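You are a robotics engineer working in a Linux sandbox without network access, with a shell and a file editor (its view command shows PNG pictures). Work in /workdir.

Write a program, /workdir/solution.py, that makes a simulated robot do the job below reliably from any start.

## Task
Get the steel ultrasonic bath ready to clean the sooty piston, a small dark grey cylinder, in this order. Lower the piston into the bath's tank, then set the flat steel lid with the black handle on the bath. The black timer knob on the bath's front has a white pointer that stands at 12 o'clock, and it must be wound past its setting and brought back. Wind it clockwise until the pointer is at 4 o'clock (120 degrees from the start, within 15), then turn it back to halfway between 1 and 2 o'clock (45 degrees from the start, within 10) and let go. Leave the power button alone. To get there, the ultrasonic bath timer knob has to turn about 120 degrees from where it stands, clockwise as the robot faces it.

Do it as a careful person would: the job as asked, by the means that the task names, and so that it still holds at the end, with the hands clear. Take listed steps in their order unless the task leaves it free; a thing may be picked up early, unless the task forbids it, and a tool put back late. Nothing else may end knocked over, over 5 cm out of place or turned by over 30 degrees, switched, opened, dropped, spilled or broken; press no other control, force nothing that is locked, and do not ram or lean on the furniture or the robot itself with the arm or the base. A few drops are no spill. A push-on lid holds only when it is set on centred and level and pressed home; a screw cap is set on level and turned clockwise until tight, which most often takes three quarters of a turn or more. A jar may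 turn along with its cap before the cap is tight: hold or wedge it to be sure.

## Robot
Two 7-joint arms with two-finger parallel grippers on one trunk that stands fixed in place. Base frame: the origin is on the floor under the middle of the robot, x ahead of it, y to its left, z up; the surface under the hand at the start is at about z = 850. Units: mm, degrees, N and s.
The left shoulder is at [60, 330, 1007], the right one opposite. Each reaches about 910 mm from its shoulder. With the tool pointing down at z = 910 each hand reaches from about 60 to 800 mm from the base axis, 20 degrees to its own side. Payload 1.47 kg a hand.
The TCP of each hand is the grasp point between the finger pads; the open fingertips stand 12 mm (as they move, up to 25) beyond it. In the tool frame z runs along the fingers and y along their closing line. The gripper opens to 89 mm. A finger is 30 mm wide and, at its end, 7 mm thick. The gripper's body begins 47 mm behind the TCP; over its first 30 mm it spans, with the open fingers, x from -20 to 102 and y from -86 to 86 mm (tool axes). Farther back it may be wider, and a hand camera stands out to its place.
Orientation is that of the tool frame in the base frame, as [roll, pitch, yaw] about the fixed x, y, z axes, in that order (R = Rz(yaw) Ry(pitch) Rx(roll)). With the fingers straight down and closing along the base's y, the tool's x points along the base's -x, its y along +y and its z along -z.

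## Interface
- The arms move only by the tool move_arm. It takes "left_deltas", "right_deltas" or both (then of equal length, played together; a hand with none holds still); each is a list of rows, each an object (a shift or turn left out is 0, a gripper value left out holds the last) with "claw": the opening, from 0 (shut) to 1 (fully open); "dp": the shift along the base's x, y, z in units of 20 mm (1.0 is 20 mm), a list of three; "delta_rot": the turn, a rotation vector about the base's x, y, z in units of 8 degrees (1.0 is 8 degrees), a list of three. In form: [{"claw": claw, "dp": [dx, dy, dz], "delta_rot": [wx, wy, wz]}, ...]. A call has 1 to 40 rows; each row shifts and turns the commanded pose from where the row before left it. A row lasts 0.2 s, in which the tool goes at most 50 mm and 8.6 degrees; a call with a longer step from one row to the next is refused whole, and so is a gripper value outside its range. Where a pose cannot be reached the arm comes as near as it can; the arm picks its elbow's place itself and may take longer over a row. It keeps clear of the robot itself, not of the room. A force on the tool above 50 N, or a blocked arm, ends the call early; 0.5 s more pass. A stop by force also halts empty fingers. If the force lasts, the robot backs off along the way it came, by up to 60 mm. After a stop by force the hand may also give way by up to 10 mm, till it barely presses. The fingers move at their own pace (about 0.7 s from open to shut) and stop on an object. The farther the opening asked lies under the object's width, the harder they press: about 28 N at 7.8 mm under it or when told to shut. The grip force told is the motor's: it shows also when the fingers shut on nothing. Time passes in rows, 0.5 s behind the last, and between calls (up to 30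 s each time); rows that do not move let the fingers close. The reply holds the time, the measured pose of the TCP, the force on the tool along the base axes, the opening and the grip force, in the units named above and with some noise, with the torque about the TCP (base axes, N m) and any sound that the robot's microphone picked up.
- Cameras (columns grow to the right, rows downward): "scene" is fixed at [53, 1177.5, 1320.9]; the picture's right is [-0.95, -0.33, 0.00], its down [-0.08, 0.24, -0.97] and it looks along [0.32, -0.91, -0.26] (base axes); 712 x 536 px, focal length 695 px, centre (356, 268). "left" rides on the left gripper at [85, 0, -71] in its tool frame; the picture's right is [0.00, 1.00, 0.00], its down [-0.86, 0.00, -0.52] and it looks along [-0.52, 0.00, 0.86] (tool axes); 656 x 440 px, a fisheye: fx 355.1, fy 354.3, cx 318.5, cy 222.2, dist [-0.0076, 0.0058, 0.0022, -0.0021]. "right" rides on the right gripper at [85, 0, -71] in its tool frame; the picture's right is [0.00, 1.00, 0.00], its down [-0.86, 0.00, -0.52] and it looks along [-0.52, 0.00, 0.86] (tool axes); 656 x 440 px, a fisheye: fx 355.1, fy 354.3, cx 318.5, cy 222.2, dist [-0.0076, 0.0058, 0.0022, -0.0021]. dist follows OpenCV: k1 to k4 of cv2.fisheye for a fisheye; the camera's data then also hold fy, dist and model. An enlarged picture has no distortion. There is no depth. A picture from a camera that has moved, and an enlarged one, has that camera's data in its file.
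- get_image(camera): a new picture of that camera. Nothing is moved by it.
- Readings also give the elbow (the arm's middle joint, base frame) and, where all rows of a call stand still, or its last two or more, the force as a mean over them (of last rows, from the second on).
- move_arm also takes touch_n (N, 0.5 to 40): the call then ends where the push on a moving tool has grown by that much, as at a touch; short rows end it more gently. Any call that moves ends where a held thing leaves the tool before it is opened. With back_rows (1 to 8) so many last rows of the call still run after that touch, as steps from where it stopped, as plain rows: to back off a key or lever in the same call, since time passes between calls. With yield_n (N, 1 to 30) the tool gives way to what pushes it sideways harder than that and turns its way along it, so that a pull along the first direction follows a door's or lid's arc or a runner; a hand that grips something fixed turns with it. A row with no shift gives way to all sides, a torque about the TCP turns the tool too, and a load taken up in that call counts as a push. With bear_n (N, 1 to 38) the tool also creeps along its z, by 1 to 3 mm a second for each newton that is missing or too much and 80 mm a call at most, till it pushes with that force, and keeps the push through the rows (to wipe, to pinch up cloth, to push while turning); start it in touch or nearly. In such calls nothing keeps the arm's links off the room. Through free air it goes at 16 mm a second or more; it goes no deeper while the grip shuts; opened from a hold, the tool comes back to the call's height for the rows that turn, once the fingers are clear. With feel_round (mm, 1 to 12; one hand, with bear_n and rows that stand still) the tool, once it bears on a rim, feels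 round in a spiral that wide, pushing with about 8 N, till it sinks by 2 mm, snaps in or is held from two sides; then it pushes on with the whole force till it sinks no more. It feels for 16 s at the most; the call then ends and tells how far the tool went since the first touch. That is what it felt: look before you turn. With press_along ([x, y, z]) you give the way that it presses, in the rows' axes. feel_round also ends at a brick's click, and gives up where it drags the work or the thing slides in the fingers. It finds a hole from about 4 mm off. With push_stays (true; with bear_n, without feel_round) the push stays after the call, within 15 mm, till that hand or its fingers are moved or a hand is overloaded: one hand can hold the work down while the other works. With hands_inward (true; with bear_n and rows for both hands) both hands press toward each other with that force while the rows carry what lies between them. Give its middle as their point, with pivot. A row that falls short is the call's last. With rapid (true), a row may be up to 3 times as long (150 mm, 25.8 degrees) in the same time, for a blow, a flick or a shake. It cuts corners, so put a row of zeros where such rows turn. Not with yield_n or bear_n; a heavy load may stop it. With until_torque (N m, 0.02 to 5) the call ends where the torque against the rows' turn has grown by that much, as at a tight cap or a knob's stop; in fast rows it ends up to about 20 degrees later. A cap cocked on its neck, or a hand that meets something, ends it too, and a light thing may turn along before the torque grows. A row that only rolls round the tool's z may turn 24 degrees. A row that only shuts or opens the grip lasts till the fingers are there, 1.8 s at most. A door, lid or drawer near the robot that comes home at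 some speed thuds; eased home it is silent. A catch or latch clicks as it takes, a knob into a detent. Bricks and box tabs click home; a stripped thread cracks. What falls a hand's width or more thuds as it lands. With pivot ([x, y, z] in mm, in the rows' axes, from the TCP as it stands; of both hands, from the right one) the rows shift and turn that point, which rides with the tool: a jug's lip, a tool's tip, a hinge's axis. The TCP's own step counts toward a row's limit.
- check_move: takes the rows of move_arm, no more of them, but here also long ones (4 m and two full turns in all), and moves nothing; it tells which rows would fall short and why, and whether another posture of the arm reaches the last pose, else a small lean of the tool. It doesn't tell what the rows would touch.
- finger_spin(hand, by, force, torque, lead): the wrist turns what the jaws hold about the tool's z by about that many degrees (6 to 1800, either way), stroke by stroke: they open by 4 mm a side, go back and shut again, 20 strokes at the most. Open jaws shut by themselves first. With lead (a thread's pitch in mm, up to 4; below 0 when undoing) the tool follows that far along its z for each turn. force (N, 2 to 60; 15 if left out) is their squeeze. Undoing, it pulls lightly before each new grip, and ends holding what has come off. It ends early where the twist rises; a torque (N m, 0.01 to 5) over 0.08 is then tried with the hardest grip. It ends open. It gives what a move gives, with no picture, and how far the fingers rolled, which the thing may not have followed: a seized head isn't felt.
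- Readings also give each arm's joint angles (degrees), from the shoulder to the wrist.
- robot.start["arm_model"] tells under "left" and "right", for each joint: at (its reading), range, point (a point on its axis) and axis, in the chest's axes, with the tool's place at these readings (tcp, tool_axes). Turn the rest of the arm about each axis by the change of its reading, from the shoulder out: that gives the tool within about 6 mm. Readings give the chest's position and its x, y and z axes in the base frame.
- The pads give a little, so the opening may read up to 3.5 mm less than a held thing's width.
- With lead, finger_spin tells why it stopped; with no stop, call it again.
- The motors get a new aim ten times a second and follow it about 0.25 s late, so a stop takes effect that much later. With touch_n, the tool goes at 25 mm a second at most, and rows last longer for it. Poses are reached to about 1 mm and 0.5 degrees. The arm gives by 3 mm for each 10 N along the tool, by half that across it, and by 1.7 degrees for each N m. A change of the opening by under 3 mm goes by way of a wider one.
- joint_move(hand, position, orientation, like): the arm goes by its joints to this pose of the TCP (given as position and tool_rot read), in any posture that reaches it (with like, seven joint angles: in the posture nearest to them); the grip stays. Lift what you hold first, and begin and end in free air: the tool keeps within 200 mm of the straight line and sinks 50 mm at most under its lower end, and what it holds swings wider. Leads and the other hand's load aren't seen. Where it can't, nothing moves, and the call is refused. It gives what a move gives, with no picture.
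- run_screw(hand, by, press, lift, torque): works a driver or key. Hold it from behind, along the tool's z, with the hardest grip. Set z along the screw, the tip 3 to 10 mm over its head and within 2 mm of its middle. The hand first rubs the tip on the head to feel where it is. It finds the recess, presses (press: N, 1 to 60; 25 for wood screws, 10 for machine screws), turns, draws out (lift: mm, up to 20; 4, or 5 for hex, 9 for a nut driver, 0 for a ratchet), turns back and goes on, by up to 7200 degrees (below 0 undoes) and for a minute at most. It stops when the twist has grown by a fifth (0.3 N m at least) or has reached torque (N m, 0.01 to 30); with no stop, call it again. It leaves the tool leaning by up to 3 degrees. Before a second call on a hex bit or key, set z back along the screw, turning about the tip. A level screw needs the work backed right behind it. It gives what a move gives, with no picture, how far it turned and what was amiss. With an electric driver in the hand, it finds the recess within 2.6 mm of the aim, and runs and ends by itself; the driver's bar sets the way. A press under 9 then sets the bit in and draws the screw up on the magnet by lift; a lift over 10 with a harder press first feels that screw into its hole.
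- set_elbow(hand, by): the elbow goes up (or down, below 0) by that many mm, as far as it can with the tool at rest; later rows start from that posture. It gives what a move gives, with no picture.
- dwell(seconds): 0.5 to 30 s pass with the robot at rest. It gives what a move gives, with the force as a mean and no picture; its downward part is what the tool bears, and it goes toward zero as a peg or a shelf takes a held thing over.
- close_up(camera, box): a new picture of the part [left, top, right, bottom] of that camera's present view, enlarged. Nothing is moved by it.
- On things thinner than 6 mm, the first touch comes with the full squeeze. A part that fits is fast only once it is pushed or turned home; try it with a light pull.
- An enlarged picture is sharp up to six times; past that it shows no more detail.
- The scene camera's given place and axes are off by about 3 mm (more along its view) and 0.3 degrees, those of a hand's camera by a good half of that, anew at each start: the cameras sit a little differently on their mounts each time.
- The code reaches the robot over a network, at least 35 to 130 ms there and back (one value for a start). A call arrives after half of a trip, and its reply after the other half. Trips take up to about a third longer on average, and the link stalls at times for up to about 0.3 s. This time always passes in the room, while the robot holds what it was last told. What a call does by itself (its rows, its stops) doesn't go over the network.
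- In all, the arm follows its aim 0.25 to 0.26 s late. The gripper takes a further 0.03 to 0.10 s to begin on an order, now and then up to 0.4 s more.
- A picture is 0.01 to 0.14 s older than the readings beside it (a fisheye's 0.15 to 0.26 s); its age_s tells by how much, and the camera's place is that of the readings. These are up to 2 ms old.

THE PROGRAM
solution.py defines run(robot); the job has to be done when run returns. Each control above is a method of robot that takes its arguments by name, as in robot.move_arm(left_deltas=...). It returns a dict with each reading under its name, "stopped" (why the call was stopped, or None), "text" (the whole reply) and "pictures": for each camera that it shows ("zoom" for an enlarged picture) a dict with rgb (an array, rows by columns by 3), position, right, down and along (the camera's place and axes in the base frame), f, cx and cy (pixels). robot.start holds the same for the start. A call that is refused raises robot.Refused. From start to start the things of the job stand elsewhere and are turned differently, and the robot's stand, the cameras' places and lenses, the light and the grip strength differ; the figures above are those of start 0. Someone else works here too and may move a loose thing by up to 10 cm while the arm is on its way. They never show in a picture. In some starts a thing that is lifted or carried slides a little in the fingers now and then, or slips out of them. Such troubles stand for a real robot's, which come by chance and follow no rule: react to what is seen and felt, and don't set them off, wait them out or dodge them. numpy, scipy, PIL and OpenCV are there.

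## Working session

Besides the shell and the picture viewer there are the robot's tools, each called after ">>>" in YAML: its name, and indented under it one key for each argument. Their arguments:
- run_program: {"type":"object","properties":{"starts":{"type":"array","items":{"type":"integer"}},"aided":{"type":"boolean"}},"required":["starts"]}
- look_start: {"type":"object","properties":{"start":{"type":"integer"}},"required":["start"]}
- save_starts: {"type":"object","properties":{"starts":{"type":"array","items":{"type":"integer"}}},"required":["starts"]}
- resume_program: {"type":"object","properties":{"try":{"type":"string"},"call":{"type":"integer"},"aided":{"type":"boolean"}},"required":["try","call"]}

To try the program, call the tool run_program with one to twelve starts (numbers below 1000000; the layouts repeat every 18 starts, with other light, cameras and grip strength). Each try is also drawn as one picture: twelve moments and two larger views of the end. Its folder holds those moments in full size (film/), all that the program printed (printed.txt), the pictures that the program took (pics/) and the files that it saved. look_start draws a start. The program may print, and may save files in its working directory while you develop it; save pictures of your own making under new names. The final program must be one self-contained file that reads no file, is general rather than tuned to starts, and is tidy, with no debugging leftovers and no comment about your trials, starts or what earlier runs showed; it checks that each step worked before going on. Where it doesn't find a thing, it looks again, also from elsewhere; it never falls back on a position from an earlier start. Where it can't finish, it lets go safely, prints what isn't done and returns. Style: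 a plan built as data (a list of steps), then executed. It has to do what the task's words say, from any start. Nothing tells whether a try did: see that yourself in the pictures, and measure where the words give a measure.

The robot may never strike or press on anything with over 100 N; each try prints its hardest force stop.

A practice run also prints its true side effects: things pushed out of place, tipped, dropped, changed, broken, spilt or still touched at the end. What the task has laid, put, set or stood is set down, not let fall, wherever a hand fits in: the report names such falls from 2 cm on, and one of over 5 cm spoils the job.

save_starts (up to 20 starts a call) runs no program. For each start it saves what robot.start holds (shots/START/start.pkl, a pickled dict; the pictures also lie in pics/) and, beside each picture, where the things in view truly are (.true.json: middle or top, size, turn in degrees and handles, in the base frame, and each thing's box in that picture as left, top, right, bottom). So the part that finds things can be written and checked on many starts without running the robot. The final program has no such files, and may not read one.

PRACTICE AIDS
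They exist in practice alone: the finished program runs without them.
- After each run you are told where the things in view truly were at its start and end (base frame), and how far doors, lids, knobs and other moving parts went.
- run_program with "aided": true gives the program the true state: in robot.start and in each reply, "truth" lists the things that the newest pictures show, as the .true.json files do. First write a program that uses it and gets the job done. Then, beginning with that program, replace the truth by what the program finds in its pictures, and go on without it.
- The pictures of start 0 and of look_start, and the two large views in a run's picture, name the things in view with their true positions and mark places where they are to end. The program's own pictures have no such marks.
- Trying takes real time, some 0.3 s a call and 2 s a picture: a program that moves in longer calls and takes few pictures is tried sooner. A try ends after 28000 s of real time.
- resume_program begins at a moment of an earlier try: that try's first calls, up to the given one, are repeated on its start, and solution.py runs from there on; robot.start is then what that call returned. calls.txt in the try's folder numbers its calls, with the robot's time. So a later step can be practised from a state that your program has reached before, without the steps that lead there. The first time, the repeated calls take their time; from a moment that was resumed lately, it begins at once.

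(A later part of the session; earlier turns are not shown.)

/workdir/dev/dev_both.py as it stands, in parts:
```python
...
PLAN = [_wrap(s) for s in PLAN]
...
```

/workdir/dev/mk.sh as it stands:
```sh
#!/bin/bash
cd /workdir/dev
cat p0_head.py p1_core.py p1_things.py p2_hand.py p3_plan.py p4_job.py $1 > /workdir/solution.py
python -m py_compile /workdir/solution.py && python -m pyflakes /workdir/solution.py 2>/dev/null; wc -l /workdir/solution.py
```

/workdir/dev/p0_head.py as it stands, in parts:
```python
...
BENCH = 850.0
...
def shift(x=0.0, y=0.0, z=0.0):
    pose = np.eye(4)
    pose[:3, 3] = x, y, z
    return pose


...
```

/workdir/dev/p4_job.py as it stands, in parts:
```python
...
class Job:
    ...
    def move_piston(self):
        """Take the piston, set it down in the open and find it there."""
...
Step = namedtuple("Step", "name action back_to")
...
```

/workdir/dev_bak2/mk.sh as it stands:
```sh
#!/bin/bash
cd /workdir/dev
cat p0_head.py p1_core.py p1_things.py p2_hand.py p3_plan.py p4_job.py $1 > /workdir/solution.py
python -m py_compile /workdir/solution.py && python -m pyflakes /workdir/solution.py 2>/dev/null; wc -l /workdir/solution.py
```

```bash
cd /workdir/dev; echo ---tail; cat dev_tail.py; echo ---short; cat dev_short.py; echo ---wall; cat dev_wall.py; echo ---mount; cat dev_mount.py; echo ---; cat t_tank.py; cat t_pics.py; cat t_knobpics.py; cat ed.py
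```

```text
---tail


# ================= DEV
import pickle, time
np.set_printoptions(precision=1, suppress=True, linewidth=200)
_S = dict(n=0, step='', truth={}, log=[], job=None)
def _log(*a): _S['log'].append(' '.join(map(str, a)))
_call = Hand.call
def call(self, control, **kw):
    r = _call(self, control, **kw)
    if control == 'get_image':
        _S['truth'] = {t['name']: t for t in r.get('truth') or []}
    elif control == 'check_move':
        _log('    check', r['text'][:150])
    else:
        n = self.name; rows = kw.get(n + '_deltas', [])
        _log('  %6.1f' % r['time'], n[0], control[:5], len(rows), kw.get('touch_n', ''), np.array(r[n + '_position']), 'F', np.array(r[n + '_contact_force']), 'w', r[n + '_grip_width'], 'g', r[n + '_gripper_force'], 'q', np.array(r[n + '_joint angles']).round().astype(int), r['stopped'] or '', r.get('heard') or '')
        _S['t'] = r['time']
    return r
Hand.call = call
_view = Hand.view
def view(self, picture=None, held=()):
    pic = picture or self.call('get_image', camera=self.name)['pictures'][self.name]
    v = _view(self, pic, held); j = _S['job']
    pickle.dump(dict(pic=pic, pose=self.pose, opening=self.opening, err=self.camera_error, held=held, truth=_S['truth'], step=_S['step'], hand=self.name, bath=j and j.bath, thing=j and j.thing), open('v%02d.pkl' % _S['n'], 'wb'))
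    _log('  view', _S['n']); _S['n'] += 1
    return v
Hand.view = view
_judge = judge
def judge(o, p, v):
    f = _judge(o, p, v)
    if _S['step'][:4] not in ('find', 'to t') and not _S.get('seek') and f.match > (.45 if 'see the pis' in _S['step'] or 'lid' in _S['step'] else -9):
        _log('    fit', getattr(o, '__name__', 'in hand_outline')[:-8], p[:3, 3], 'yaw %.1f tilt %.1f m %.2f s %.2f' % (heading(p[:, 0]), np.degrees(np.arccos(min(p[2, 2], 1))), f.match, f.seen))
    return f
_sp = seek_piston
def seek_piston(*a, **k):
    _S['seek'] = 1; r = _sp(*a, **k); _S['seek'] = 0
    _log('    seek', r and (r.pose[:3, 3], r.stance.outline.__name__[:-8], round(r.match, 2))); return r
_pa = pointer_angle
def pointer_angle(v, k):
    a = _pa(v, k); _log('    pointer %.1f' % a, _S['truth'].get('ultrasonic bath timer knob', {}).get('now')); _S.setdefault('ang', []).append(round(a)); return a
_begin = Job.begin
def begin(self, ways):
    h = _begin(self, ways); _log('    way', h.name, self.way.kind, 'clear %.1f cost %.2f' % (self.way.clearance, self.way.cost)); return h
Job.begin = begin
_carry_on = Job.carry_on
def carry_on(self, *r, **k):
    _carry_on(self, *r, **k); h = self.way.hand
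    if AIDED[0]:
        h.view(); t = _S['truth'].get('bath lid' if self.way.kind[0] == 'lid' else 'sooty piston')
        if t: _log('    held', (np.array(t['centre']) - h.pose[:3, 3]) @ h.pose[:3, :3], 'yaw', t['yaw'], 'tilt', t['tilt'])
Job.carry_on = carry_on
AIDED = [False]
def _wrap(st):
    def act(job):
        _S['step'] = st.name; _S['job'] = job; _log('#', st.name); t = time.process_time()
        try: st.action(job)
        except Trouble as e: _log('!!', e); raise
        _log('    ok cpu %.1f' % (time.process_time() - t), 'bath', job.bath[:2, 3], '%.1f' % heading(job.bath[:, 0]), 'thing', None if job.thing is None else job.thing[:3, 3], 'lying' if job.stance is LYING else '')
    return st._replace(action=act)
PLAN = [_wrap(s) for s in PLAN]
_run = run
def run(robot):
    AIDED[0] = 'truth' in robot.start
    if not all(c in robot.start.get('pictures', {}) for c in HANDS) or 'arm_model' not in robot.start:
        print('resumed', sorted(robot.start))
        pics = {c: robot.get_image(camera=c) for c in HANDS}
        st = dict(robot.start); st.update(pics['right']); st['pictures'] = {c: pics[c]['pictures'][c] for c in HANDS}
        robot.start = st
    try: _run(robot)
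    finally:
        open('log.txt', 'w').write('\n'.join(_S['log'])); print('t', _S.get('t'), _S.get('ang'))
---short

def _put(job):
    """dev: set the piston down beside the bath's front, then go on as usual"""
    if _first.pop() if _first else False:
        hand = job.way.hand; r = job.route
        spot = job.bath @ shift(-141, -107, -156.5)
        put = shift(*(spot - job.thing)[:3, 3]) @ r.take
        grasp = np.linalg.inv(job.thing) @ r.take
        put = spot @ turn('z', -75) @ shift(z=-1.5) @ downward(0) @ shift(z=-fingertip(40))
        lean = np.degrees(np.arccos(-r.take[2, 2]))
        put = spot @ turn('z', -75) @ turn('z', -heading(grasp[:2, 0])) @ grasp
        hand.move(raised(put, 230)); hand.feel(raised(put, -5), force=3, step=5)
        hand.grip(56); hand.move(raised(put, 250)); hand.grip(89)
        job.carrying = False; job.last_known = spot; job.views = []
        raise Trouble('dev')
_first = [True]
PLAN.insert(4, Step('dev put', _put, 'find the piston'))
---wall

# dev: first set the piston down by the bath's wall, to practise the drawing step
def _wall_route(grasp, bath, piston):
    take = piston @ grasp
    spot = bath @ placed(-BATH_HALF[0] - 30, 25, piston[2, 3] - bath[2, 3], 0)
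    put = spot @ downward(45) @ shift(z=6 - fingertip(40))
    return DrawingRoute(ready_above(take), raised(take, 75), take, raised(take, 110), raised(put, 110), put)
def _wall_ways(hands, bath, piston, stance):
    return [Way(h, ('wall', 0), partial(_wall_route, turn('z', h.bearing(piston[:3, 3]) - heading(piston[:, 0])) @ downward(45) @ shift(z=6 - fingertip(40))), 40, 10, 0) for h in hands]
def _to_wall(job):
    job.take_piston(_wall_ways); h, r = job.way.hand, job.route
    h.move(r.front); h.move(raised(r.put, 10)); h.feel(raised(r.put, -5), force=3, step=1.5); h.grip(60); job.carrying = False
    h.move(backed(h.aim, 50)); h.move(ready_above(r.put)); h.grip(89); job.views = []; job.last_known = shift(*h.pose[:2, 3], 850); job.find_piston()
PLAN.insert(2, _wrap(Step('to the wall', _to_wall, 'find the piston')))
PLAN[:] = PLAN[:[s.name for s in PLAN].index('find the lid')]
---mount

# ================= DEV: let the piston go over the mount (practice only)
_first = [True]
def _drop(job):
    if not _first[0]: return Job.lower_piston(job)
    _first[0] = False; hand = job.way.hand
    rng = np.random.default_rng(int(abs(hand.pose[0, 3] * 977 + hand.pose[1, 3] * 131)))
    x, y = rng.uniform(10, 120), -np.sign(hand.shoulder[1]) * rng.uniform(-40, 170)
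    tilt = rng.choice([0, 50, 60]); z = 790 if tilt == 0 else rng.uniform(800, 830)
    b = hand.bearing(np.array([x, y, 0]))
    top = placed(x, y, 1140, b) @ downward(13)
    hand.move(ready_above(hand.aim)); hand.swing_to(top, hand.follow([[top]])[0][0])
    hand.move(placed(x, y, z, b) @ downward(13 + tilt * 0.8))
    hand.grip(80); hand.move(top)
    print('dev: let go at', round(x), round(y), round(z), tilt)
    job.carrying = False; job.last_known = shift(300, y, BENCH); job.views = []; hand.grip(89)
    raise Trouble('dev')
PLAN = [s._replace(action=_drop, back_to='find the piston') if s.name.startswith('lower') else s for s in PLAN[:7]]
---
import glob, json, sys, numpy as np, cv2
from PIL import Image
runs = sorted(sum([glob.glob(f"/workdir/runs/{p}") for p in sys.argv[1:]], []))
tiles=[]
for r in runs:
    items=[]
    for j in sorted(glob.glob(r+'/pics/*.json')):
        if j.endswith('.true.json') or '/000_' in j: continue
        d=json.load(open(j)); items.append((j,d))
    # the two views taken from the same place just over the rim (before and after lowering)
    pick=None
    for (a,da),(b,db) in zip(items,items[1:]):
        pa,pb=np.array(da['position']),np.array(db['position'])
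        if np.linalg.norm(pa-pb)<14 and 1090<pb[2]<1230 and db['along'][2]<-0.8: pick=b
    if pick is None:
        im=np.zeros((220,328,3),np.uint8)
    else:
        im=np.array(Image.open(pick[:-5]+'.png').convert('RGB'))
        im=cv2.resize(im[0:330,80:572],(328,220),interpolation=cv2.INTER_AREA)
        im=(255*(im/255.)**0.7).astype(np.uint8)
    cv2.putText(im,r.split('start')[-1],(4,16),0,0.55,(255,255,0),2)
    tiles.append(im)
while len(tiles)%4: tiles.append(np.zeros_like(tiles[0]))
Image.fromarray(np.vstack([np.hstack(tiles[i:i+4]) for i in range(0,len(tiles),4)])).save('/tmp/tank.png')
import glob, json, sys, numpy as np, cv2
from PIL import Image
tiles=[]
for spec in sys.argv[1:]:
    r,a,b=spec.split(':')
    items=[j for j in sorted(glob.glob(f'/workdir/runs/{r}/pics/*.png')) if '/000_' not in j][int(a):int(b)]
    for j in items:
        im=cv2.resize(np.array(Image.open(j).convert('RGB')),(328,220),interpolation=cv2.INTER_AREA)
        im=(255*(im/255.)**0.75).astype(np.uint8)
        cv2.putText(im,r[-5:]+' '+j.split('/')[-1][:5],(4,16),0,0.5,(255,255,0),2); tiles.append(im)
while len(tiles)%4: tiles.append(np.zeros_like(tiles[0]))
Image.fromarray(np.vstack([np.hstack(tiles[i:i+4]) for i in range(0,len(tiles),4)])).save('/tmp/p.png')
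import glob, json, sys, numpy as np, cv2
from PIL import Image
sys.path.insert(0,'/workdir')
import solution as S
def load(j):
    d=json.load(open(j)); im=np.array(Image.open(j[:-5]+'.png').convert('RGB'))
    pic={k:(np.array(v) if isinstance(v,list) else v) for k,v in d.items()}; pic['rgb']=im
    return pic
BATH={1:(650,160,0),2:(650,160,0),3:(750,60,0),4:(749,-40,0),5:(700,310,0),6:(650,-140,0),7:(700,210,0),8:(650,-140,0),9:(700,210,0),10:(488,714,45),11:(650,160,0),12:(700,-90,0),13:(650,160,0),14:(649,-90,0),15:(650,60,0),16:(700,210,0),17:(749,-40,0)}
if __name__=='__main__':
  rows=[]
  for r in sys.argv[1:]:
    lay=int(r.split('start')[1])%18
    x,y,a=BATH[lay]; knob=S.placed(x-0.5,y,1030,a)@S.shift(*S.KNOB_AT)
    tiles=[]; k=None
    for j in sorted(glob.glob(f'/workdir/runs/{r}/pics/*.json')):
        if j.endswith('true.json'): continue
        d=json.load(open(j))
        if np.linalg.norm(np.array(d['position'])-knob[:3,3])>200 or d['position'][2]>1000: continue
        pic=load(j); v=S.View(pic)
        try:
            k=S.knob_near(v,knob,7); ang=S.pointer_angle(v,k)
        except S.Trouble as e: ang=np.nan; k=knob
        c=v.pixels(S.carry(k,np.array([[-16,0,0.]])))[0]
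        im=cv2.getRectSubPix(pic['rgb'],(90,90),(float(c[0]),float(c[1])))
        im=cv2.resize(im,(150,150),interpolation=cv2.INTER_CUBIC)
        im=(255*(im/255.)**0.7).astype(np.uint8)
        cv2.putText(im,f"{j.split('/')[-1][:3]} {ang:.0f}",(4,16),0,0.5,(255,255,0),2)
        print(r,j.split('/')[-1],round(ang,1),np.round(k[:3,3],1),np.round(d['position']))
        tiles.append(im)
    tiles=(tiles+[np.zeros_like(tiles[0])]*10)[:10]
    rows.append(np.hstack(tiles))
  Image.fromarray(np.vstack(rows)).save('/tmp/k.png')
def sub(f,a,b):
    s=open(f).read(); assert s.count(a)==1,(f,a,s.count(a)); open(f,'w').write(s.replace(a,b))
def between(f,a,b,new):
    s=open(f).read(); i=s.index(a); j=s.index(b,i) if b else len(s); open(f,'w').write(s[:i]+new+s[j:])
```

```bash
cd /workdir; ls runs | tail -50; diff <(cat dev_bak3/p4_job.py) dev/p4_job.py | head -200
```

```text
022_start54011
023_start54006
024_start72000
024_start72001
024_start72002
024_start72003
024_start72004
024_start72005
024_start72006
024_start72007
024_start72008
025_start72000
026_start0
026_start1
026_start11
026_start13
026_start2
026_start8
027_start72009
027_start72010
027_start72011
027_start72012
027_start72013
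027_start72014
027_start72015
027_start72016
027_start72017
028_start90000
028_start90001
028_start90002
028_start90003
028_start90004
028_start90005
028_start90006
028_start90007
028_start90008
029_start90009
029_start90010
029_start90011
029_start90012
029_start90013
029_start90014
029_start90015
029_start90016
029_start90017
030_start90013
031_start90013
032_start90009
033_start14
033_start9
17c17
<         self.way = self.last_known = self.tank_view = None
---
>         self.way = self.first_place = self.last_known = self.tank_view = None
109c109
<             self.last_known = self.thing
---
>             self.last_known = self.first_place = self.thing
131,134c131,132
<     def take_piston(self, ways):
<         hand = self.begin(ways(self.hands, self.bath, self.thing, self.stance))
<         hand.move(self.route.hover)
<         self.sight_piston(10, 0.88, by_colour=True)
---
>     def take_piston(self):
>         hand = self.way.hand
136,137c134,137
<         hand.move(raised(self.route.take, 40))
<         if hand.feel(self.route.take, step=5):
---
>         if hand.feel(self.route.hover, step=5):
>             raise Blocked("the hand met something above the piston")
>         self.sight_piston(10, 0.88, by_colour=True)
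>         if hand.feel(raised(self.route.take, 40), self.route.take, step=5):
146,151c146,158
<     def free_piston(self):
<         """Where the bath leaves no grasp that also fits into the tank, draw the piston into the open."""
<         if not within(self.thing, self.bath, BATH_HALF + 100) or ranked(
<                 piston_ways(self.hands, self.bath, self.thing, self.stance), self.bath, self.thing, self.blocked):
<             return
<         self.take_piston(drawing_ways)
---
>     def set_piston_down(self, approach, put):
>         """Lower the piston till it rests where it is meant to, and let go."""
>         hand = self.way.hand
>         touched = hand.feel(*approach, step=5) or hand.feel(put, raised(put, -10), force=3, step=1.5)
>         if not touched or hand.distance_to(put) > 18:
>             raise Blocked("the piston did not come to rest where it should")
>         hand.grip(self.way.width + PISTON_RELEASE)
>         self.carrying, self.last_known = False, hand.pose @ np.linalg.inv(self.route.take) @ self.thing
> 
>     def move_piston(self):
>         """Take the piston, set it down in the open and find it there."""
>         self.begin(moving_ways(self.hands, self.bath, self.thing, self.stance, self.first_place))
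>         self.take_piston()
154,156c161,162
<         hand.feel(raised(hand.aim, -20), force=3, step=1.5)
<         hand.grip(self.way.width + PISTON_ROOM)
<         self.carrying, self.last_known = False, hand.pose @ np.linalg.inv(route.take) @ self.thing
---
>         below = raised(hand.aim, route.put[2, 3] - hand.aim[2, 3])
>         self.set_piston_down([raised(below, 8)], below)
161a168,176
>     def reach_for_piston(self):
>         """Bring a hand over the piston; where none can take it from there into the tank, move it first."""
>         try:
>             self.begin(piston_ways(self.hands, self.bath, self.thing, self.stance))
>         except Trouble:
>             self.mistaken.append(self.thing)
>             self.move_piston()
>             self.begin(piston_ways(self.hands, self.bath, self.thing, self.stance))
> 
166,167c181
<         in_hand = np.linalg.inv(route.take) @ self.thing
<         self.measure_bath(hand.view(held=[carry(in_hand, piston)]))
---
>         self.measure_bath(hand.view(held=[carry(np.linalg.inv(route.take) @ self.thing, piston)]))
169,174c183
<         touched = (hand.feel(route.over, route.inside, backed(route.put, 8), step=5)
<                    or hand.feel(route.put, raised(route.put, -10), force=3, step=1.5))
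<         if not touched or hand.distance_to(route.put) > 18:
<             raise Blocked("the piston did not come to rest on the tank's floor")
<         hand.grip(self.way.width + PISTON_RELEASE)
<         self.carrying, self.last_known = False, hand.pose @ in_hand
---
>         self.set_piston_down([route.over, route.inside, backed(route.put, 8)], route.put)
283,284c292
<     def turn_knob(self, target):
<         """Read the pointer, turn the knob by what is missing in short strokes, back off and read it again."""
---
>     def stroke_knob(self, angle):
286,288c294,306
<         for tries_left in (3, 2, 1, 0):
<             missing = target - pointer_angle(hand.view(), self.thing)
<             if abs(missing) < (4 if tries_left else 7):
---
>         self.reach_round_knob()
>         self.roll_round_knob(-angle / 2)
>         self.close_on_thing()
>         self.roll_round_knob(angle / 2)
>         hand.grip(KNOB_OPENING)
>         self.roll_round_knob(0)
>         hand.move(self.route.look, step=10)
> 
>     def turn_knob(self, target):
>         """Turn in short strokes and read the pointer after each, since a detent may draw the freed knob on."""
>         for strokes_left in range(6, -1, -1):
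>             missing = target - pointer_angle(self.way.hand.view(), self.thing)
>             if abs(missing) < (4 if strokes_left else 7):
290c308
<             if not tries_left:
---
>             if not strokes_left:
292,300c310
<             self.reach_round_knob()
<             strokes = int(np.ceil(abs(missing) / STROKE))
<             for _ in range(strokes):
<                 self.roll_round_knob(-missing / strokes / 2)
<                 self.close_on_thing()
<                 self.roll_round_knob(missing / strokes / 2)
<                 hand.grip(KNOB_OPENING)
<             self.roll_round_knob(0)
<             hand.move(self.route.look, step=10)
---
>             self.stroke_knob(np.clip(missing, -STROKE, STROKE))
334c344,345
<             hand.grip(min(max(hand.opening, self.way.width) + 12, FULL_OPENING))
---
>             if hand.squeeze > 3:
>                 hand.grip(min(max(hand.opening, self.way.width) + 12, FULL_OPENING))
350,351c361,362
<     Step("get the piston clear of the bath", Job.free_piston, "find the piston"),
<     Step("pick up the piston", partial(Job.take_piston, ways=piston_ways), "find the piston"),
---
>     Step("reach for the piston", Job.reach_for_piston, "find the piston"),
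>     Step("pick up the piston", Job.take_piston, "find the piston"),
```

```bash
cd /workdir/dev; cat > dev_far.py <<'EOF'

# dev: first set the piston down far from the bath's side, to practise the hand-over
def _to_far(job):
    if not _first[0]: return
    _first[0] = False
    side = -np.sign(job.bath[1, 3])
    first = job.first_place
    job.first_place = shift(300, side * 430, BENCH)
    keep = job.bath
    global within
    _w = within; within = lambda p, f, h: False if h[0] > 150 else _w(p, f, h)
    try: job.move_piston()
    finally: job.first_place = first; within = _w
    print('dev: piston now at', job.thing[:3, 3].round())
_first = [True]
PLAN.insert(2, Step('to the far side', _to_far, 'find the piston'))
EOF
cat dev_far.py dev_tail.py > dev_both.py; ./mk.sh dev_both.py; cd /workdir; for s in 9 6 16 5; do ls shots/$s 2>/dev/null | head -3; done; ls shots
```

```text
1433 /workdir/solution.py
pics
start.pkl
pics
start.pkl
pics
start.pkl
pics
start.pkl
0
1
10
11
12
13
14
15
16
17
18
19
2
20
21
22
23
24
25
26
27
28
29
3
30
31
32
33
34
35
4
46
5
6
64
7
8
9
```

>>> run_program:
  starts: [9,6,16]
  aided: true

```text
start 9: the program ran to its end; ended at 390 s after 172 calls; force stops 0; side effects: none; picture: runs/034_start9/film.png
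truly, at the start (base frame, mm): sooty piston middle [296.0, -49.0, 873.0], turned -128.0 degrees; bath lid middle [437.0, 308.0, 866.0], turned 138.0 degrees; ultrasonic bath middle [700.0, 210.0, 940.0], turned -90.0 degrees; ultrasonic bath timer knob middle [603.0, 176.0, 882.0], turned to 0.0 degrees (shut 0.0, open 270.0); brass jet block middle [400.0, -130.0, 858.0], turned -90.0 degrees
truly, at the end (base frame, mm): bath lid middle [701.0, 209.0, 1046.0], turned 90.0 degrees; ultrasonic bath middle [699.0, 210.0, 940.0], turned -90.0 degrees; ultrasonic bath timer knob middle [603.0, 176.0, 882.0], turned to 43.2 degrees (shut 0.0, open 270.0); degreaser bottle trigger middle [690.0, 59.0, 1030.0], turned to -0.0 degrees (shut 0.0, open 20.0); ultrasonic bath power button middle [609.0, 115.0, 876.0], slid to -0.0 (shut 0.0, open 2.0); new spark plug middle [560.0, 20.0, 894.0], turned -90.0 degrees; spark plug stand middle [560.0, 20.0, 861.0], turned -90.0 degrees; degreaser bottle middle [700.0, 30.0, 962.0], turned -70.0 degrees; spare sprocket middle [400.0, -600.0, 852.0], turned -90.0 degrees; spindle nut middle [698.0, 366.0, 859.0], turned 170.0 degrees; sponge middle [400.0, -450.0, 866.0]; brass jet block middle [400.0, -130.0, 858.0], turned -90.0 degrees; new air filter middle [550.0, -150.0, 877.0], turned -86.0 degrees
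truly, parts that move: ultrasonic bath timer knob turns from 0 (shut) to 270 (open) degrees: 0 at the start, 0 to 121.5 on the way, 43.2 at the end; degreaser bottle trigger turns from 0 (shut) to 20 (open) degrees: -0 at the start, -0 to -0 on the way, -0 at the end; vice screw bar turns from 0 (shut) to 200 (open) degrees: 0 at the start, 0 to 0 on the way, 0 at the end; vice jaw slides from 0 (shut) to 80 (open) mm: 0 at the start, 0 to 0 on the way, 0 at the end; ultrasonic bath power button slides from 0 (shut) to 2 (open) mm: -0 at the start, -0 to -0 on the way, -0 at the end; bottom third small-parts cabinet drawer slides from 0 (shut) to 125 (open) mm: 0 at the start, 0 to 0 on the way, 0 at the end; bottom second small-parts cabinet drawer slides from 0 (shut) to 125 (open) mm: 0 at the start, 0 to 0 on the way, 0 at the end; bottom right small-parts cabinet drawer slides from 0 (shut) to 125 (open) mm: 0 at the start, 0 to 0 on the way, 0 at the end
dev: piston now at [ 301. -427.  874.]
Could not set the lid on the bath: it slipped out of the left hand.
Could not see the lid square on the bath: the lid is off by 331 mm and 46 degrees.
Done: the piston is in the tank, the lid is on and the timer is set.
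t 390.0 [-2, 45, 88, 122, 123, 78, 45]

start 6: the program ran to its end; ended at 386 s after 173 calls; force stops 0; side effects: none; picture: runs/034_start6/film.png
truly, at the start (base frame, mm): sooty piston middle [315.0, -278.0, 873.0], turned 21.0 degrees; bath lid middle [389.0, 208.0, 866.0], turned 98.0 degrees; ultrasonic bath middle [650.0, -140.0, 940.0], turned -90.0 degrees; ultrasonic bath timer knob middle [553.0, -174.0, 882.0], turned to 0.0 degrees (shut 0.0, open 270.0); spindle nut middle [648.0, 16.0, 859.0], turned 170.0 degrees; wheel spindle middle [644.0, 110.0, 859.0], turned -88.0 degrees; degreaser bottle trigger middle [640.0, -291.0, 1030.0], turned to -0.0 degrees (shut 0.0, open 20.0); bottom left small-parts cabinet drawer middle [895.0, 45.0, 1299.0], slid to 0.0 (shut 0.0, open 125.0)
truly, at the end (base frame, mm): bath lid middle [648.0, -139.0, 1046.0], turned 90.0 degrees; ultrasonic bath middle [650.0, -140.0, 940.0], turned -90.0 degrees; ultrasonic bath timer knob middle [553.0, -174.0, 882.0], turned to 43.3 degrees (shut 0.0, open 270.0); degreaser bottle trigger middle [640.0, -291.0, 1030.0], turned to -0.0 degrees (shut 0.0, open 20.0); ultrasonic bath power button middle [559.0, -235.0, 876.0], slid to -0.0 (shut 0.0, open 2.0); new spark plug middle [510.0, -330.0, 894.0], turned -90.0 degrees; spark plug stand middle [510.0, -330.0, 861.0], turned -90.0 degrees; degreaser bottle middle [650.0, -320.0, 962.0], turned -70.0 degrees; brass jet block middle [350.0, -480.0, 858.0], turned -90.0 degrees; sponge middle [350.0, -800.0, 866.0]; new air filter middle [500.0, -500.0, 877.0], turned -86.0 degrees; open grease tin middle [510.0, -640.0, 868.0], turned -90.0 degrees
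truly, parts that move: ultrasonic bath timer knob turns from 0 (shut) to 270 (open) degrees: 0 at the start, 0 to 120.5 on the way, 43.3 at the end; degreaser bottle trigger turns from 0 (shut) to 20 (open) degrees: -0 at the start, -0 to -0 on the way, -0 at the end; bottom left small-parts cabinet drawer slides from 0 (shut) to 125 (open) mm: 0 at the start, 0 to 0 on the way, 0 at the end; ultrasonic bath power button slides from 0 (shut) to 2 (open) mm: -0 at the start, -0 to -0 on the way, -0 at the end; vice jaw slides from 0 (shut) to 80 (open) mm: 0 at the start, 0 to 0 on the way, 0 at the end; vice screw bar turns from 0 (shut) to 200 (open) degrees: 0 at the start, 0 to 0 on the way, 0 at the end; kitchen scale tare button slides from 0 (shut) to 2 (open) mm: -0 at the start, -0 to -0 on the way, -0 at the end; bottom second small-parts cabinet drawer slides from 0 (shut) to 125 (open) mm: 0 at the start, 0 to 0 on the way, 0 at the end
Could not to the far side: the piston did not come to rest where it should.
While putting it back: it slipped out of the left hand.
Could not pick up the piston: it slipped out of the right hand.
Done: the piston is in the tank, the lid is on and the timer is set.
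t 386.2 [-1, 44, 89, 122, 122, 77, 44]

start 16: the program ran to its end; ended at 250 s after 120 calls; force stops 0; side effects: none; picture: runs/034_start16/film.png
truly, at the start (base frame, mm): sooty piston middle [416.0, -58.0, 873.0], turned -92.0 degrees; bath lid middle [433.0, 278.0, 866.0], turned -88.0 degrees; ultrasonic bath middle [700.0, 210.0, 940.0], turned -90.0 degrees; ultrasonic bath timer knob middle [603.0, 176.0, 882.0], turned to 0.0 degrees (shut 0.0, open 270.0); brass jet block middle [400.0, -130.0, 858.0], turned -90.0 degrees; new spark plug middle [560.0, 20.0, 894.0], turned -90.0 degrees; new air filter middle [550.0, -150.0, 877.0], turned -86.0 degrees; degreaser bottle trigger middle [690.0, 59.0, 1030.0], turned to -0.0 degrees (shut 0.0, open 20.0); spark plug stand middle [560.0, 20.0, 861.0], turned -90.0 degrees
truly, at the end (base frame, mm): bath lid middle [699.0, 207.0, 1046.0], turned -90.0 degrees; ultrasonic bath middle [699.0, 209.0, 940.0], turned -90.0 degrees; ultrasonic bath timer knob middle [603.0, 176.0, 882.0], turned to 43.0 degrees (shut 0.0, open 270.0); degreaser bottle trigger middle [690.0, 59.0, 1030.0], turned to -0.0 degrees (shut 0.0, open 20.0); ultrasonic bath power button middle [609.0, 115.0, 876.0], slid to -0.0 (shut 0.0, open 2.0); new spark plug middle [560.0, 20.0, 894.0], turned -90.0 degrees; spark plug stand middle [560.0, 20.0, 861.0], turned -90.0 degrees; degreaser bottle middle [700.0, 30.0, 962.0], turned -70.0 degrees; spare sprocket middle [400.0, -600.0, 852.0], turned -90.0 degrees; spindle nut middle [698.0, 366.0, 859.0], turned 170.0 degrees; sponge middle [400.0, -450.0, 866.0]; brass jet block middle [400.0, -130.0, 858.0], turned -90.0 degrees; new air filter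 middle [550.0, -150.0, 877.0], turned -86.0 degrees
truly, parts that move: ultrasonic bath timer knob turns from 0 (shut) to 270 (open) degrees: 0 at the start, 0 to 120.3 on the way, 43 at the end; degreaser bottle trigger turns from 0 (shut) to 20 (open) degrees: -0 at the start, -0 to -0 on the way, -0 at the end; vice screw bar turns from 0 (shut) to 200 (open) degrees: 0 at the start, 0 to 0 on the way, 0 at the end; vice jaw slides from 0 (shut) to 80 (open) mm: 0 at the start, 0 to 0 on the way, 0 at the end; ultrasonic bath power button slides from 0 (shut) to 2 (open) mm: -0 at the start, -0 to -0 on the way, -0 at the end; kitchen scale tare button slides from 0 (shut) to 2 (open) mm: -0 at the start, -0 to -0 on the way, -0 at the end; bottom third small-parts cabinet drawer slides from 0 (shut) to 125 (open) mm: 0 at the start, 0 to 0 on the way, 0 at the end; bottom second small-parts cabinet drawer slides from 0 (shut) to 125 (open) mm: 0 at the start, 0 to 0 on the way, 0 at the end
Could not to the far side: the piston is not where it was seen.
Done: the piston is in the tank, the lid is on and the timer is set.
t 249.8 [-1, 45, 89, 121, 121, 78, 45]
```

```bash
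cd /workdir; grep -v '^    fit\|check ' runs/034_start9/log.txt | cut -c1-170 | head -90
```

```text
  view 0
  view 1
# find the bath
    ok cpu 4.5 bath [701.7 208.3] -0.3 thing None 
# find the piston
    seek (array([296.8, -47.8, 873.5]), 'standing', np.float64(1.43))
    ok cpu 3.2 bath [701.7 208.3] -0.3 thing [296.8 -47.8 873.5] 
# to the far side
    13.2 l joint 0  [ 359.9  269.6 1149.9] F [0.6 0.1 0.2] w 89.1 g 0.1 q [ 11 -31   0 115   0  96   0]  
    16.4 l move_ 13  [ 168.9  630.2 1150.8] F [ 0.1 -0.3 -0.1] w 89.1 g 0.0 q [-20 -36 -31 112 -18  99  21]  
    22.6 r joint 0  [ 296.7  -48.5 1139.8] F [-0.8  0.  -1. ] w 88.7 g 0.1 q [ 83 -22 -25 108  -9  92 144]  
    way right ('moving', 40.0, 5) clear 173.5 cost 0.00
    23.9 r move_ 1  [ 296.7  -48.3 1140. ] F [-0.3 -0.4 -0.2] w 66.0 g 0.1 q [ 83 -22 -25 108  -9  92 144]  
    30.1 r move_ 28 5.0 [296.4 -48.1 999. ] F [-0.4 -0.5 -0.7] w 66.0 g 0.0 q [ 82 -24 -28 132 -12  70 145]  
  view 2
    35.2 r move_ 22 5.0 [295.3 -47.5 889.8] F [-0.2  0.  -0.1] w 66.0 g 0.0 q [ 82 -16 -31 144 -10  50 144]  
  view 3
    36.9 r move_ 1  [295.3 -47.3 889.9] F [-1.3  0.3 -0.2] w 39.9 g 20.8 q [ 82 -16 -31 144 -10  50 144]  
    38.0 r dwell 0  [295.3 -47.3 889.9] F [-0.3  0.5  0.6] w 39.9 g 20.9 q [ 82 -16 -31 144 -10  50 144]  
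    40.4 r move_ 9  [ 293.5  -48.  1090.6] F [ 0.6  0.1 -1.7] w 39.9 g 21.2 q [ 84 -25 -26 118 -10  85 146]  
  view 4
    held [ 2.  -0.3 16.6] yaw -128.0 tilt 0
    49.2 r move_ 40 5.0 [ 299.2 -244.4 1089.2] F [-0.2  0.3 -1.1] w 39.9 g 20.7 q [ 71 -54 -28 132 -23  98 135]  
    57.2 r move_ 37 5.0 [ 302.4 -426.9 1090.2] F [-0.2  0.7 -0.7] w 39.9 g 20.9 q [ 61 -70 -36 128 -37 113 116]  
    65.6 r move_ 39 5.0 [ 303.  -426.9  898.4] F [-0.3  0.2 -0.3] w 39.9 g 20.8 q [ 53 -85 -59 156 -59  98 117]  
    68.0 r move_ 13 3 [ 302.2 -426.9  890. ] F [ 0.1 -0.4 -0.1] w 39.9 g 20.8 q [ 52 -85 -60 157 -60  97 117] stopped in row 9 (right hand): the force on the tool changed
    69.0 r move_ 1  [ 302.2 -426.9  890. ] F [-0.3  0.1 -0.8] w 54.6 g 0.2 q [ 52 -85 -60 157 -60  97 117]  
    71.4 r move_ 9  [ 303.1 -427.  1139.1] F [-0.8 -0.2  0. ] w 54.6 g 0.2 q [ 63 -64 -34 118 -34 117 114]  
    72.4 r move_ 1  [ 303.1 -427.  1139.1] F [-0.8  1.   0.3] w 89.0 g 0.0 q [ 63 -64 -34 118 -34 117 114]  
    75.6 r joint 0  [ 320.1 -433.9 1219.5] F [ 0.  -0.2  0.1] w 89.0 g 0.1 q [-21 -37   0 109   0 100   0]  
    76.7 r dwell 0  [ 319.8 -433.8 1219.6] F [ 0.2  0.3 -0.2] w 89.0 g 0.0 q [-21 -37   0 109   0 100   0]  
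  view 5
    seek (array([ 300.8, -427.4,  873.5]), 'standing', np.float64(1.45))
    ok cpu 5.0 bath [701.7 208.3] -0.3 thing [ 300.8 -427.4  873.5] 
# reach for the piston
    86.8 r joint 0  [ 302.4 -431.7 1139.6] F [-0.1  0.6  0.4] w 89.0 g 0.1 q [ -24  -30   -5  115    7  106 -140]  
    way right ('moving', 40.0, 6) clear 172.5 cost 0.07
    88.0 r move_ 1  [ 302.5 -431.7 1139.6] F [-0.2 -0.1  0.4] w 66.2 g 0.0 q [ -24  -30   -5  115    7  106 -140]  
    94.2 r move_ 28 5.0 [ 302.6 -431.4  999.6] F [ 0.4 -0.4 -0.2] w 66.2 g 0.1 q [ -24  -32   -6  140    6   84 -142]  
  view 6
    99.4 r move_ 22 5.0 [ 302.3 -433.9  890. ] F [-0.1  0.   0.5] w 66.2 g 0.2 q [ -24  -26   -6  153    7   64 -146]  
  view 7
   101.3 r move_ 1  [ 302.2 -433.9  890.3] F [ 0.1 -0.2  0. ] w 39.7 g 20.5 q [ -24  -26   -6  154    7   64 -146]  
   102.4 r dwell 0  [ 302.2 -433.9  890.3] F [ 0.   0.  -0.1] w 39.7 g 20.6 q [ -24  -26   -6  154    7   64 -146]  
   104.8 r move_ 9  [ 302.7 -433.3 1090.8] F [ 0.   1.2 -0.2] w 39.7 g 20.9 q [ -23  -32   -6  124    6   99 -140]  
  view 8
    held [-0.7  0.1 20.3] yaw -125.0 tilt 1
   113.6 r move_ 40 5.0 [ 298.5 -236.8 1090.3] F [-1.1 -0.6 -1. ] w 39.7 g 20.6 q [ -17  -43   15  131   23   98 -117]  
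   121.6 r move_ 37 5.0 [ 294.5  -55.1 1090.5] F [ 0.4  0.2 -0.6] w 39.7 g 20.3 q [-14 -37  37 122  36  90 -96]  
   130.0 r move_ 39 5.0 [295.6 -54.6 899.9] F [ 0.1 -0.1 -0.5] w 39.7 g 20.0 q [ -15  -32   54  147   48   60 -105]  
   131.9 r move_ 13 3 [296.1 -54.6 893.1] F [-0.1  0.1  1. ] w 39.7 g 20.5 q [ -15  -31   54  147   48   58 -105] stopped in row 6 (right hand): the force on the tool cha
   132.9 r move_ 1  [296.1 -54.7 893.1] F [ 0.2 -1.   0.7] w 53.5 g 0.0 q [ -15  -31   54  147   48   58 -105]  
   135.3 r move_ 9  [ 296.4  -54.8 1141.8] F [ 0.3 -0.1 -0.4] w 53.5 g 0.0 q [-15 -34  36 113  34  97 -93]  
   136.5 r move_ 1  [ 296.4  -54.8 1141.7] F [-0.4  0.   0.6] w 88.8 g 0.2 q [-15 -34  36 113  34  97 -93]  
   139.2 r joint 0  [ 255.9  -96.4 1219.6] F [ 0.   0.1 -0.1] w 88.8 g 0.2 q [ 48 -42   1 116   1  87  -1]  
   140.3 r dwell 0  [ 255.8  -96.4 1220. ] F [ 0.   0.3 -0.9] w 88.8 g 0.1 q [ 48 -42   1 116   1  87  -1]  
  view 9
    seek (array([292.2, -51.5, 873.5]), 'standing', np.float64(1.71))
   147.1 r joint 0  [ 360.1 -270.2 1150. ] F [0.  1.4 0.1] w 88.8 g 0.0 q [ 11 -30   0 115   0  96   0]  
   150.3 r move_ 13  [ 169.2 -628.7 1149.8] F [0.3 0.3 0. ] w 88.8 g 0.0 q [-20 -36 -31 112 -18  99  20]  
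   153.3 l joint 0  [ 293.1  -50.9 1139.9] F [ 1.7 -1.9 -0.6] w 89.1 g 0.2 q [ 56 -16   2 109   1  74  -1]  
    way left ('piston', 40.0, 0) clear 13.6 cost 0.13
    ok cpu 9.4 bath [701.7 208.3] -0.3 thing [292.2 -51.5 873.5] 
# pick up the piston
   155.4 l move_ 1  [ 292.3  -51.4 1139.8] F [ 0.   0.7 -0.7] w 66.1 g 0.1 q [ 56 -16   2 109   1  74  -1]  
   161.4 l move_ 27 5.0 [ 292.4  -51.7 1005.2] F [0.8 0.1 0.1] w 66.1 g 0.1 q [ 55 -15   3 130   1  52  -1]  
  view 10
   166.6 l move_ 22 5.0 [296.1 -49.7 894.5] F [-0.1  0.3  1. ] w 66.1 g 0.0 q [ 54  -6   4 141   0  32  -1]  
  view 11
   168.6 l move_ 1  [296.1 -49.8 895. ] F [ 0.4 -0.2 -0.7] w 39.8 g 20.6 q [ 54  -6   4 141   1  33  -1]  
   169.6 l dwell 0  [296.1 -49.8 895. ] F [-0.3  0.3 -0.3] w 39.8 g 21.5 q [ 54  -6   4 141   1  33  -1]  
   172.0 l move_ 9  [ 295.7  -51.1 1102. ] F [-0.1  0.3 -0.8] w 39.8 g 21.3 q [ 56 -16   2 115   1  68  -1]  
  view 12
    held [-4.5 -0.2 20.5] yaw -124.0 tilt 0
    ok cpu 0.3 bath [701.7 208.3] -0.3 thing [294.9 -51.3 873.5] 
# lower the piston into the tank
   176.8 l move_ 20  [ 687.9  207.3 1101.4] F [ 0.3  0.3 -0.6] w 39.5 g 20.8 q [ 28  19 -20  78   3  66   9]  
  view 13
    held [-5.2  0.4 21.9] yaw -62.0 tilt 7
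  view 14
   183.9 l move_ 31 5.0 [724.6 210.6 962.8] F [-0.6 -0.2 -0.5] w 39.5 g 20.5 q [ 23  33 -17  78   9  58   6]  
   186.4 l move_ 13 3 [726.5 210.3 956.3] F [ 0.4 -0.3  1.3] w 39.5 g 20.6 q [ 23  34 -17  78   9  58   6] stopped in row 10 (left hand): the force on the tool changed by
   187.6 l move_ 1  [726.6 210.4 956.3] F [-0.4 -0.2  0.9] w 53.8 g 0.0 q [ 23  34 -17  78   9  58   6]  
   190.8 l move_ 13  [ 686.3  208.3 1099.7] F [-0.2  0.3  0. ] w 53.8 g 0.1 q [ 27  18 -18  79   2  64   9]  
   192.1 l move_ 1  [ 686.2  208.6 1099. ] F [0.2 0.2 0.1] w 88.8 g 0.1 q [ 27  18 -18  80   2  64   9]  
    ok cpu 0.2 bath [699.2 209.8] -0.3 thing [294.9 -51.3 873.5] 
# look into the tank
  view 15
   194.0 l move_ 6  [ 551.7  208.3 1141.1] F [-0.2  0.   0.4] w 88.8 g 0.1 q [ 32  -4 -16  97  -5  75  17]  
    ok cpu 0.1 bath [699.1 209.7] -0.3 thing [294.9 -51.3 873.5] 
```

```bash
cd /workdir; cut -c1-190 runs/034_start6/log.txt | head -60; echo; cut -c1-190 runs/034_start16/log.txt | head -30
```

```text
    fit pads [ 457.4   55.5 1231. ] yaw -180.0 tilt 180.0 m 0.97 s 1.00
    fit pads [ 282.3 -273.3 1274.1] yaw 180.0 tilt 180.0 m 0.96 s 1.00
  view 0
  view 1
# find the bath
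    ok cpu 4.4 bath [ 649.1 -139.6] 0.2 thing None 
# find the piston
    seek (array([ 316.1, -277.7,  873.5]), 'standing', np.float64(1.45))
    ok cpu 3.3 bath [ 649.1 -139.6] 0.2 thing [ 316.1 -277.7  873.5] 
# to the far side
    13.3 r joint 0  [ 360.3 -269.9 1149.7] F [ 0.4 -1.1 -0.2] w 88.7 g 0.1 q [ 12 -30   0 115   0  96   0]  
    16.5 r move_ 13  [ 169.4 -628.9 1150.6] F [-1.2 -0.4  0.5] w 88.7 g 0.0 q [-22 -36 -30 112 -17  99  21]  
    20.1 l joint 0  [ 314.4 -274.  1140.2] F [0.6 0.7 0.2] w 89.0 g 0.1 q [65 29  4 53 -2 83  1]  
    check every row is in reach
    way left ('moving', 40.0, 0) clear 116.8 cost 0.07
    21.1 l move_ 1  [ 314.6 -273.9 1140. ] F [-0.1 -0.1  0.5] w 66.1 g 0.1 q [65 29  4 53 -2 82  1]  
    27.3 l move_ 28 5.0 [ 314.4 -274.1  999.8] F [-0.3 -0.7  0.7] w 66.1 g 0.0 q [66 24  2 84 -1 57  0]  
  view 2
    32.4 l move_ 22 5.0 [ 313.7 -273.7  889.7] F [ 0.1 -0.3  0.7] w 66.1 g 0.2 q [65 30  3 94 -2 41  1]  
  view 3
    34.0 l move_ 1  [ 313.6 -273.7  889.7] F [0.6 0.  0.3] w 39.9 g 27.9 q [65 30  3 94 -2 41  1]  
    35.1 l dwell 0  [ 313.6 -273.7  889.7] F [-0.5 -0.3 -0.2] w 39.9 g 27.7 q [65 30  3 94 -2 41  1]  
    37.4 l move_ 9  [ 312.9 -272.7 1090.3] F [ 0.9 -0.5 -0.2] w 39.9 g 27.5 q [64 25  4 68 -2 72  1]  
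  view 4
    held [ 0.4 -0.3 17. ] yaw 21.0 tilt 0
    46.1 l move_ 40 5.0 [ 309.3  -74.  1090. ] F [-0.1 -0.6 -0.6] w 39.9 g 28.6 q [ 60 -13  -3 115   2  63 -10]  
    54.7 l move_ 40 5.0 [ 303.9  125.6 1089.5] F [0.8 0.3 0.3] w 39.9 g 27.8 q [ 53 -44 -12 136  -3  73 -24]  
    63.3 l move_ 40 5.0 [ 301.4  325.6 1089.4] F [ 0.1  0.2 -0.7] w 39.9 g 27.3 q [ 43 -64 -29 138 -16  90 -43]  
    68.2 l move_ 22 5.0 [ 298.5  436.2 1089.9] F [ 0.3  0.9 -0.6] w 39.9 g 27.5 q [ 39 -67 -39 131 -24  98 -55]  
    72.6 l move_ 39 5.0 [ 299.5  437.  1009.9] F [1.1 0.3 0.5] w 39.9 g 27.8 q [ 36 -73 -46 144 -31  90 -56] stopped in row 19 (left hand): the force on the tool changed by as much as was as
!! the piston did not come to rest where it should
    73.6 l dwell 0  [ 298.5  436.5 1010.8] F [2.4 0.8 1.8] w 39.9 g 28.0 q [ 36 -72 -46 144 -31  90 -55]  
    76.0 l move_ 9  [ 284.   467.  1139.4] F [ 0.6 -1.  -1. ] w 39.9 g 27.8 q [ 40 -64 -38 120 -23 106 -58]  
    82.0 l move_ 39  [ 310.7 -174.7 1095. ] F [ 0.1 -0.6 -0.4] w 0.0 g 21.1 q [54  5  9 95  1 66 -4] stopped in row 28 (left hand): the held thing left the tool; the commanded pose is now th
    83.2 l move_ 1  [ 311.4 -172.6 1095. ] F [-0.4  0.3  0.5] w 52.6 g 0.1 q [54  4  9 95  1 66 -4]  
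    85.2 l move_ 7  [ 276.6  -97.9 1140.2] F [0.2 0.2 0.3] w 52.6 g 0.0 q [ 53 -11   8 105   4  72  -7]  
    86.3 l move_ 1  [ 276.6  -97.9 1140.2] F [-0.8 -0.6 -0.3] w 88.6 g 0.0 q [ 53 -11   8 105   4  72  -7]  
# find the piston
    88.1 l joint 0  [ 359.6  271.5 1149.8] F [ 0.7 -0.1  0. ] w 88.6 g 0.1 q [ 11 -31   0 115   0  95  -4]  
    91.3 l move_ 13  [ 169.9  628.8 1149.6] F [-0.9  0.1 -1. ] w 88.6 g 0.0 q [-21 -35 -30 112 -17  99  16]  
    92.8 r joint 0  [ 334.1 -273.8 1219.7] F [-0.3  0.3  0.1] w 88.7 g 0.0 q [ 11 -37   1 109   0 100   0]  
    93.8 r dwell 0  [ 334.4 -275.5 1219.7] F [-0.6 -0.5 -0.8] w 88.7 g 0.0 q [ 11 -37   0 109   0 100   0]  
  view 5
    seek (array([320.1,  16. , 873.5]), 'standing', np.float64(1.06))
    98.7 r joint 0  [  47.   -49.9 1220.3] F [ 0.6 -0.6  0.8] w 88.7 g 0.0 q [ 90 -44   1 116   1  91  -2]  
    99.7 r dwell 0  [  47.9  -50.3 1220.2] F [-0.2 -0.4 -0.2] w 88.7 g 0.0 q [ 90 -44   1 116   2  91  -2]  
  view 6
    seek (array([319.5,  20.5, 873.5]), 'upended', np.float64(1.08))
    seek (array([ 138.7, -168.8,  760. ]), 'lying', np.float64(0.99))
   108.5 r joint 0  [ 338.3 -299.1 1220. ] F [ 0.2  0.4 -0.3] w 88.7 g 0.0 q [  6 -38   0 110   0  98   0]  
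   109.5 r dwell 0  [ 338.3 -299.3 1219.8] F [ 0.   0.6 -0.1] w 88.7 g 0.0 q [  6 -38   0 110   0  98   0]  
  view 7
    seek (array([320.2,  15.9, 873.5]), 'standing', np.float64(1.05))
   113.8 r joint 0  [ 519.4 -431.9 1220.4] F [-0.1  0.1  0.8] w 88.7 g 0.0 q [-12 -14   0  97   0  76   0]  
   114.8 r dwell 0  [ 519.  -431.5 1220.5] F [-0.1  0.2 -0.2] w 88.7 g 0.1 q [-12 -14   0  97   0  75   0]  
  view 8
    seek (array([ 492.1, -457.7,  873.5]), 'standing', np.float64(0.99))
   119.4 r joint 0  [ 220.1 -598.  1219.5] F [-0.3 -1.  -0.6] w 88.7 g 0.0 q [-60 -40   0 115   0  86   0]  
   120.4 r dwell 0  [ 220.1 -598.  1219.5] F [ 0.  -0.6  0.3] w 88.7 g 0.0 q [-60 -40   0 115   0  86   0]  
  view 9

    fit pads [ 295.3  257.  1299.6] yaw 180.0 tilt 180.0 m 1.00 s 1.00
    fit pads [ 314.9  -59.1 1226.7] yaw -180.0 tilt 180.0 m 0.99 s 1.00
  view 0
  view 1
# find the bath
    ok cpu 4.4 bath [701.1 208.3] -0.1 thing None 
# find the piston
    seek (array([415.6, -57.6, 873.5]), 'standing', np.float64(1.47))
    ok cpu 3.8 bath [701.1 208.3] -0.1 thing [415.6 -57.6 873.5] 
# to the far side
    13.4 l joint 0  [ 360.2  270.4 1149.5] F [ 0.1 -0.1 -0.2] w 88.9 g 0.0 q [ 11 -30   0 115   0  96   0]  
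    16.6 l move_ 13  [ 170.4  628.7 1151.1] F [ 0.1  0.1 -0.3] w 88.9 g 0.2 q [-20 -36 -31 112 -18  99  20]  
    20.9 r joint 0  [ 415.7  -57.5 1139.7] F [-0.1 -0.6 -0.1] w 88.9 g 0.0 q [ 93  -7 -52  93  -5  92  49]  
    check every row is in reach
    way right ('moving', 40.0, 1) clear 105.1 cost 0.00
    22.0 r move_ 1  [ 415.6  -57.5 1139.7] F [0.3 0.2 0.8] w 65.5 g 0.0 q [ 93  -7 -51  93  -5  92  49]  
    28.1 r move_ 28 5.0 [ 416.   -57.5 1000.4] F [-0.7 -1.   1. ] w 65.5 g 0.2 q [ 92  -9 -52 117  -8  68  51]  
  view 2
    33.2 r move_ 22 5.0 [415.8 -59.4 889.6] F [ 0.3  0.7 -0.7] w 65.5 g 0.0 q [ 90   2 -53 129   2  50  43]  
  view 3
!! the piston is not where it was seen
    34.4 r dwell 0  [416.1 -59.2 889.9] F [-0.1 -0.7 -0.6] w 65.5 g 0.1 q [ 90   2 -53 129   2  50  43]  
    37.6 r move_ 13  [ 415.   -58.5 1139.2] F [0.3 0.1 0.4] w 65.5 g 0.1 q [ 94  -8 -52  94  -6  91  50]  
    38.5 r move_ 1  [ 415.   -58.5 1139.2] F [ 0.   0.6 -0.4] w 88.9 g 0.1 q [ 94  -8 -52  94  -6  91  50]  
# find the piston
    40.6 r joint 0  [ 367.2  -96.1 1219.4] F [0.3 0.3 0.4] w 88.9 g 0.1 q [ 37 -27   0 107   0  82   0]  
    41.6 r dwell 0  [ 367.4  -96.  1219.6] F [-0.3  0.  -0.4] w 88.9 g 0.0 q [ 37 -27   0 107   0  82   0]  
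  view 4
    seek (array([498.4, -21.5, 873.5]), 'standing', np.float64(1.19))
    ok cpu 2.7 bath [701.1 208.3] -0.1 thing [498.4 -21.5 873.5] 
```

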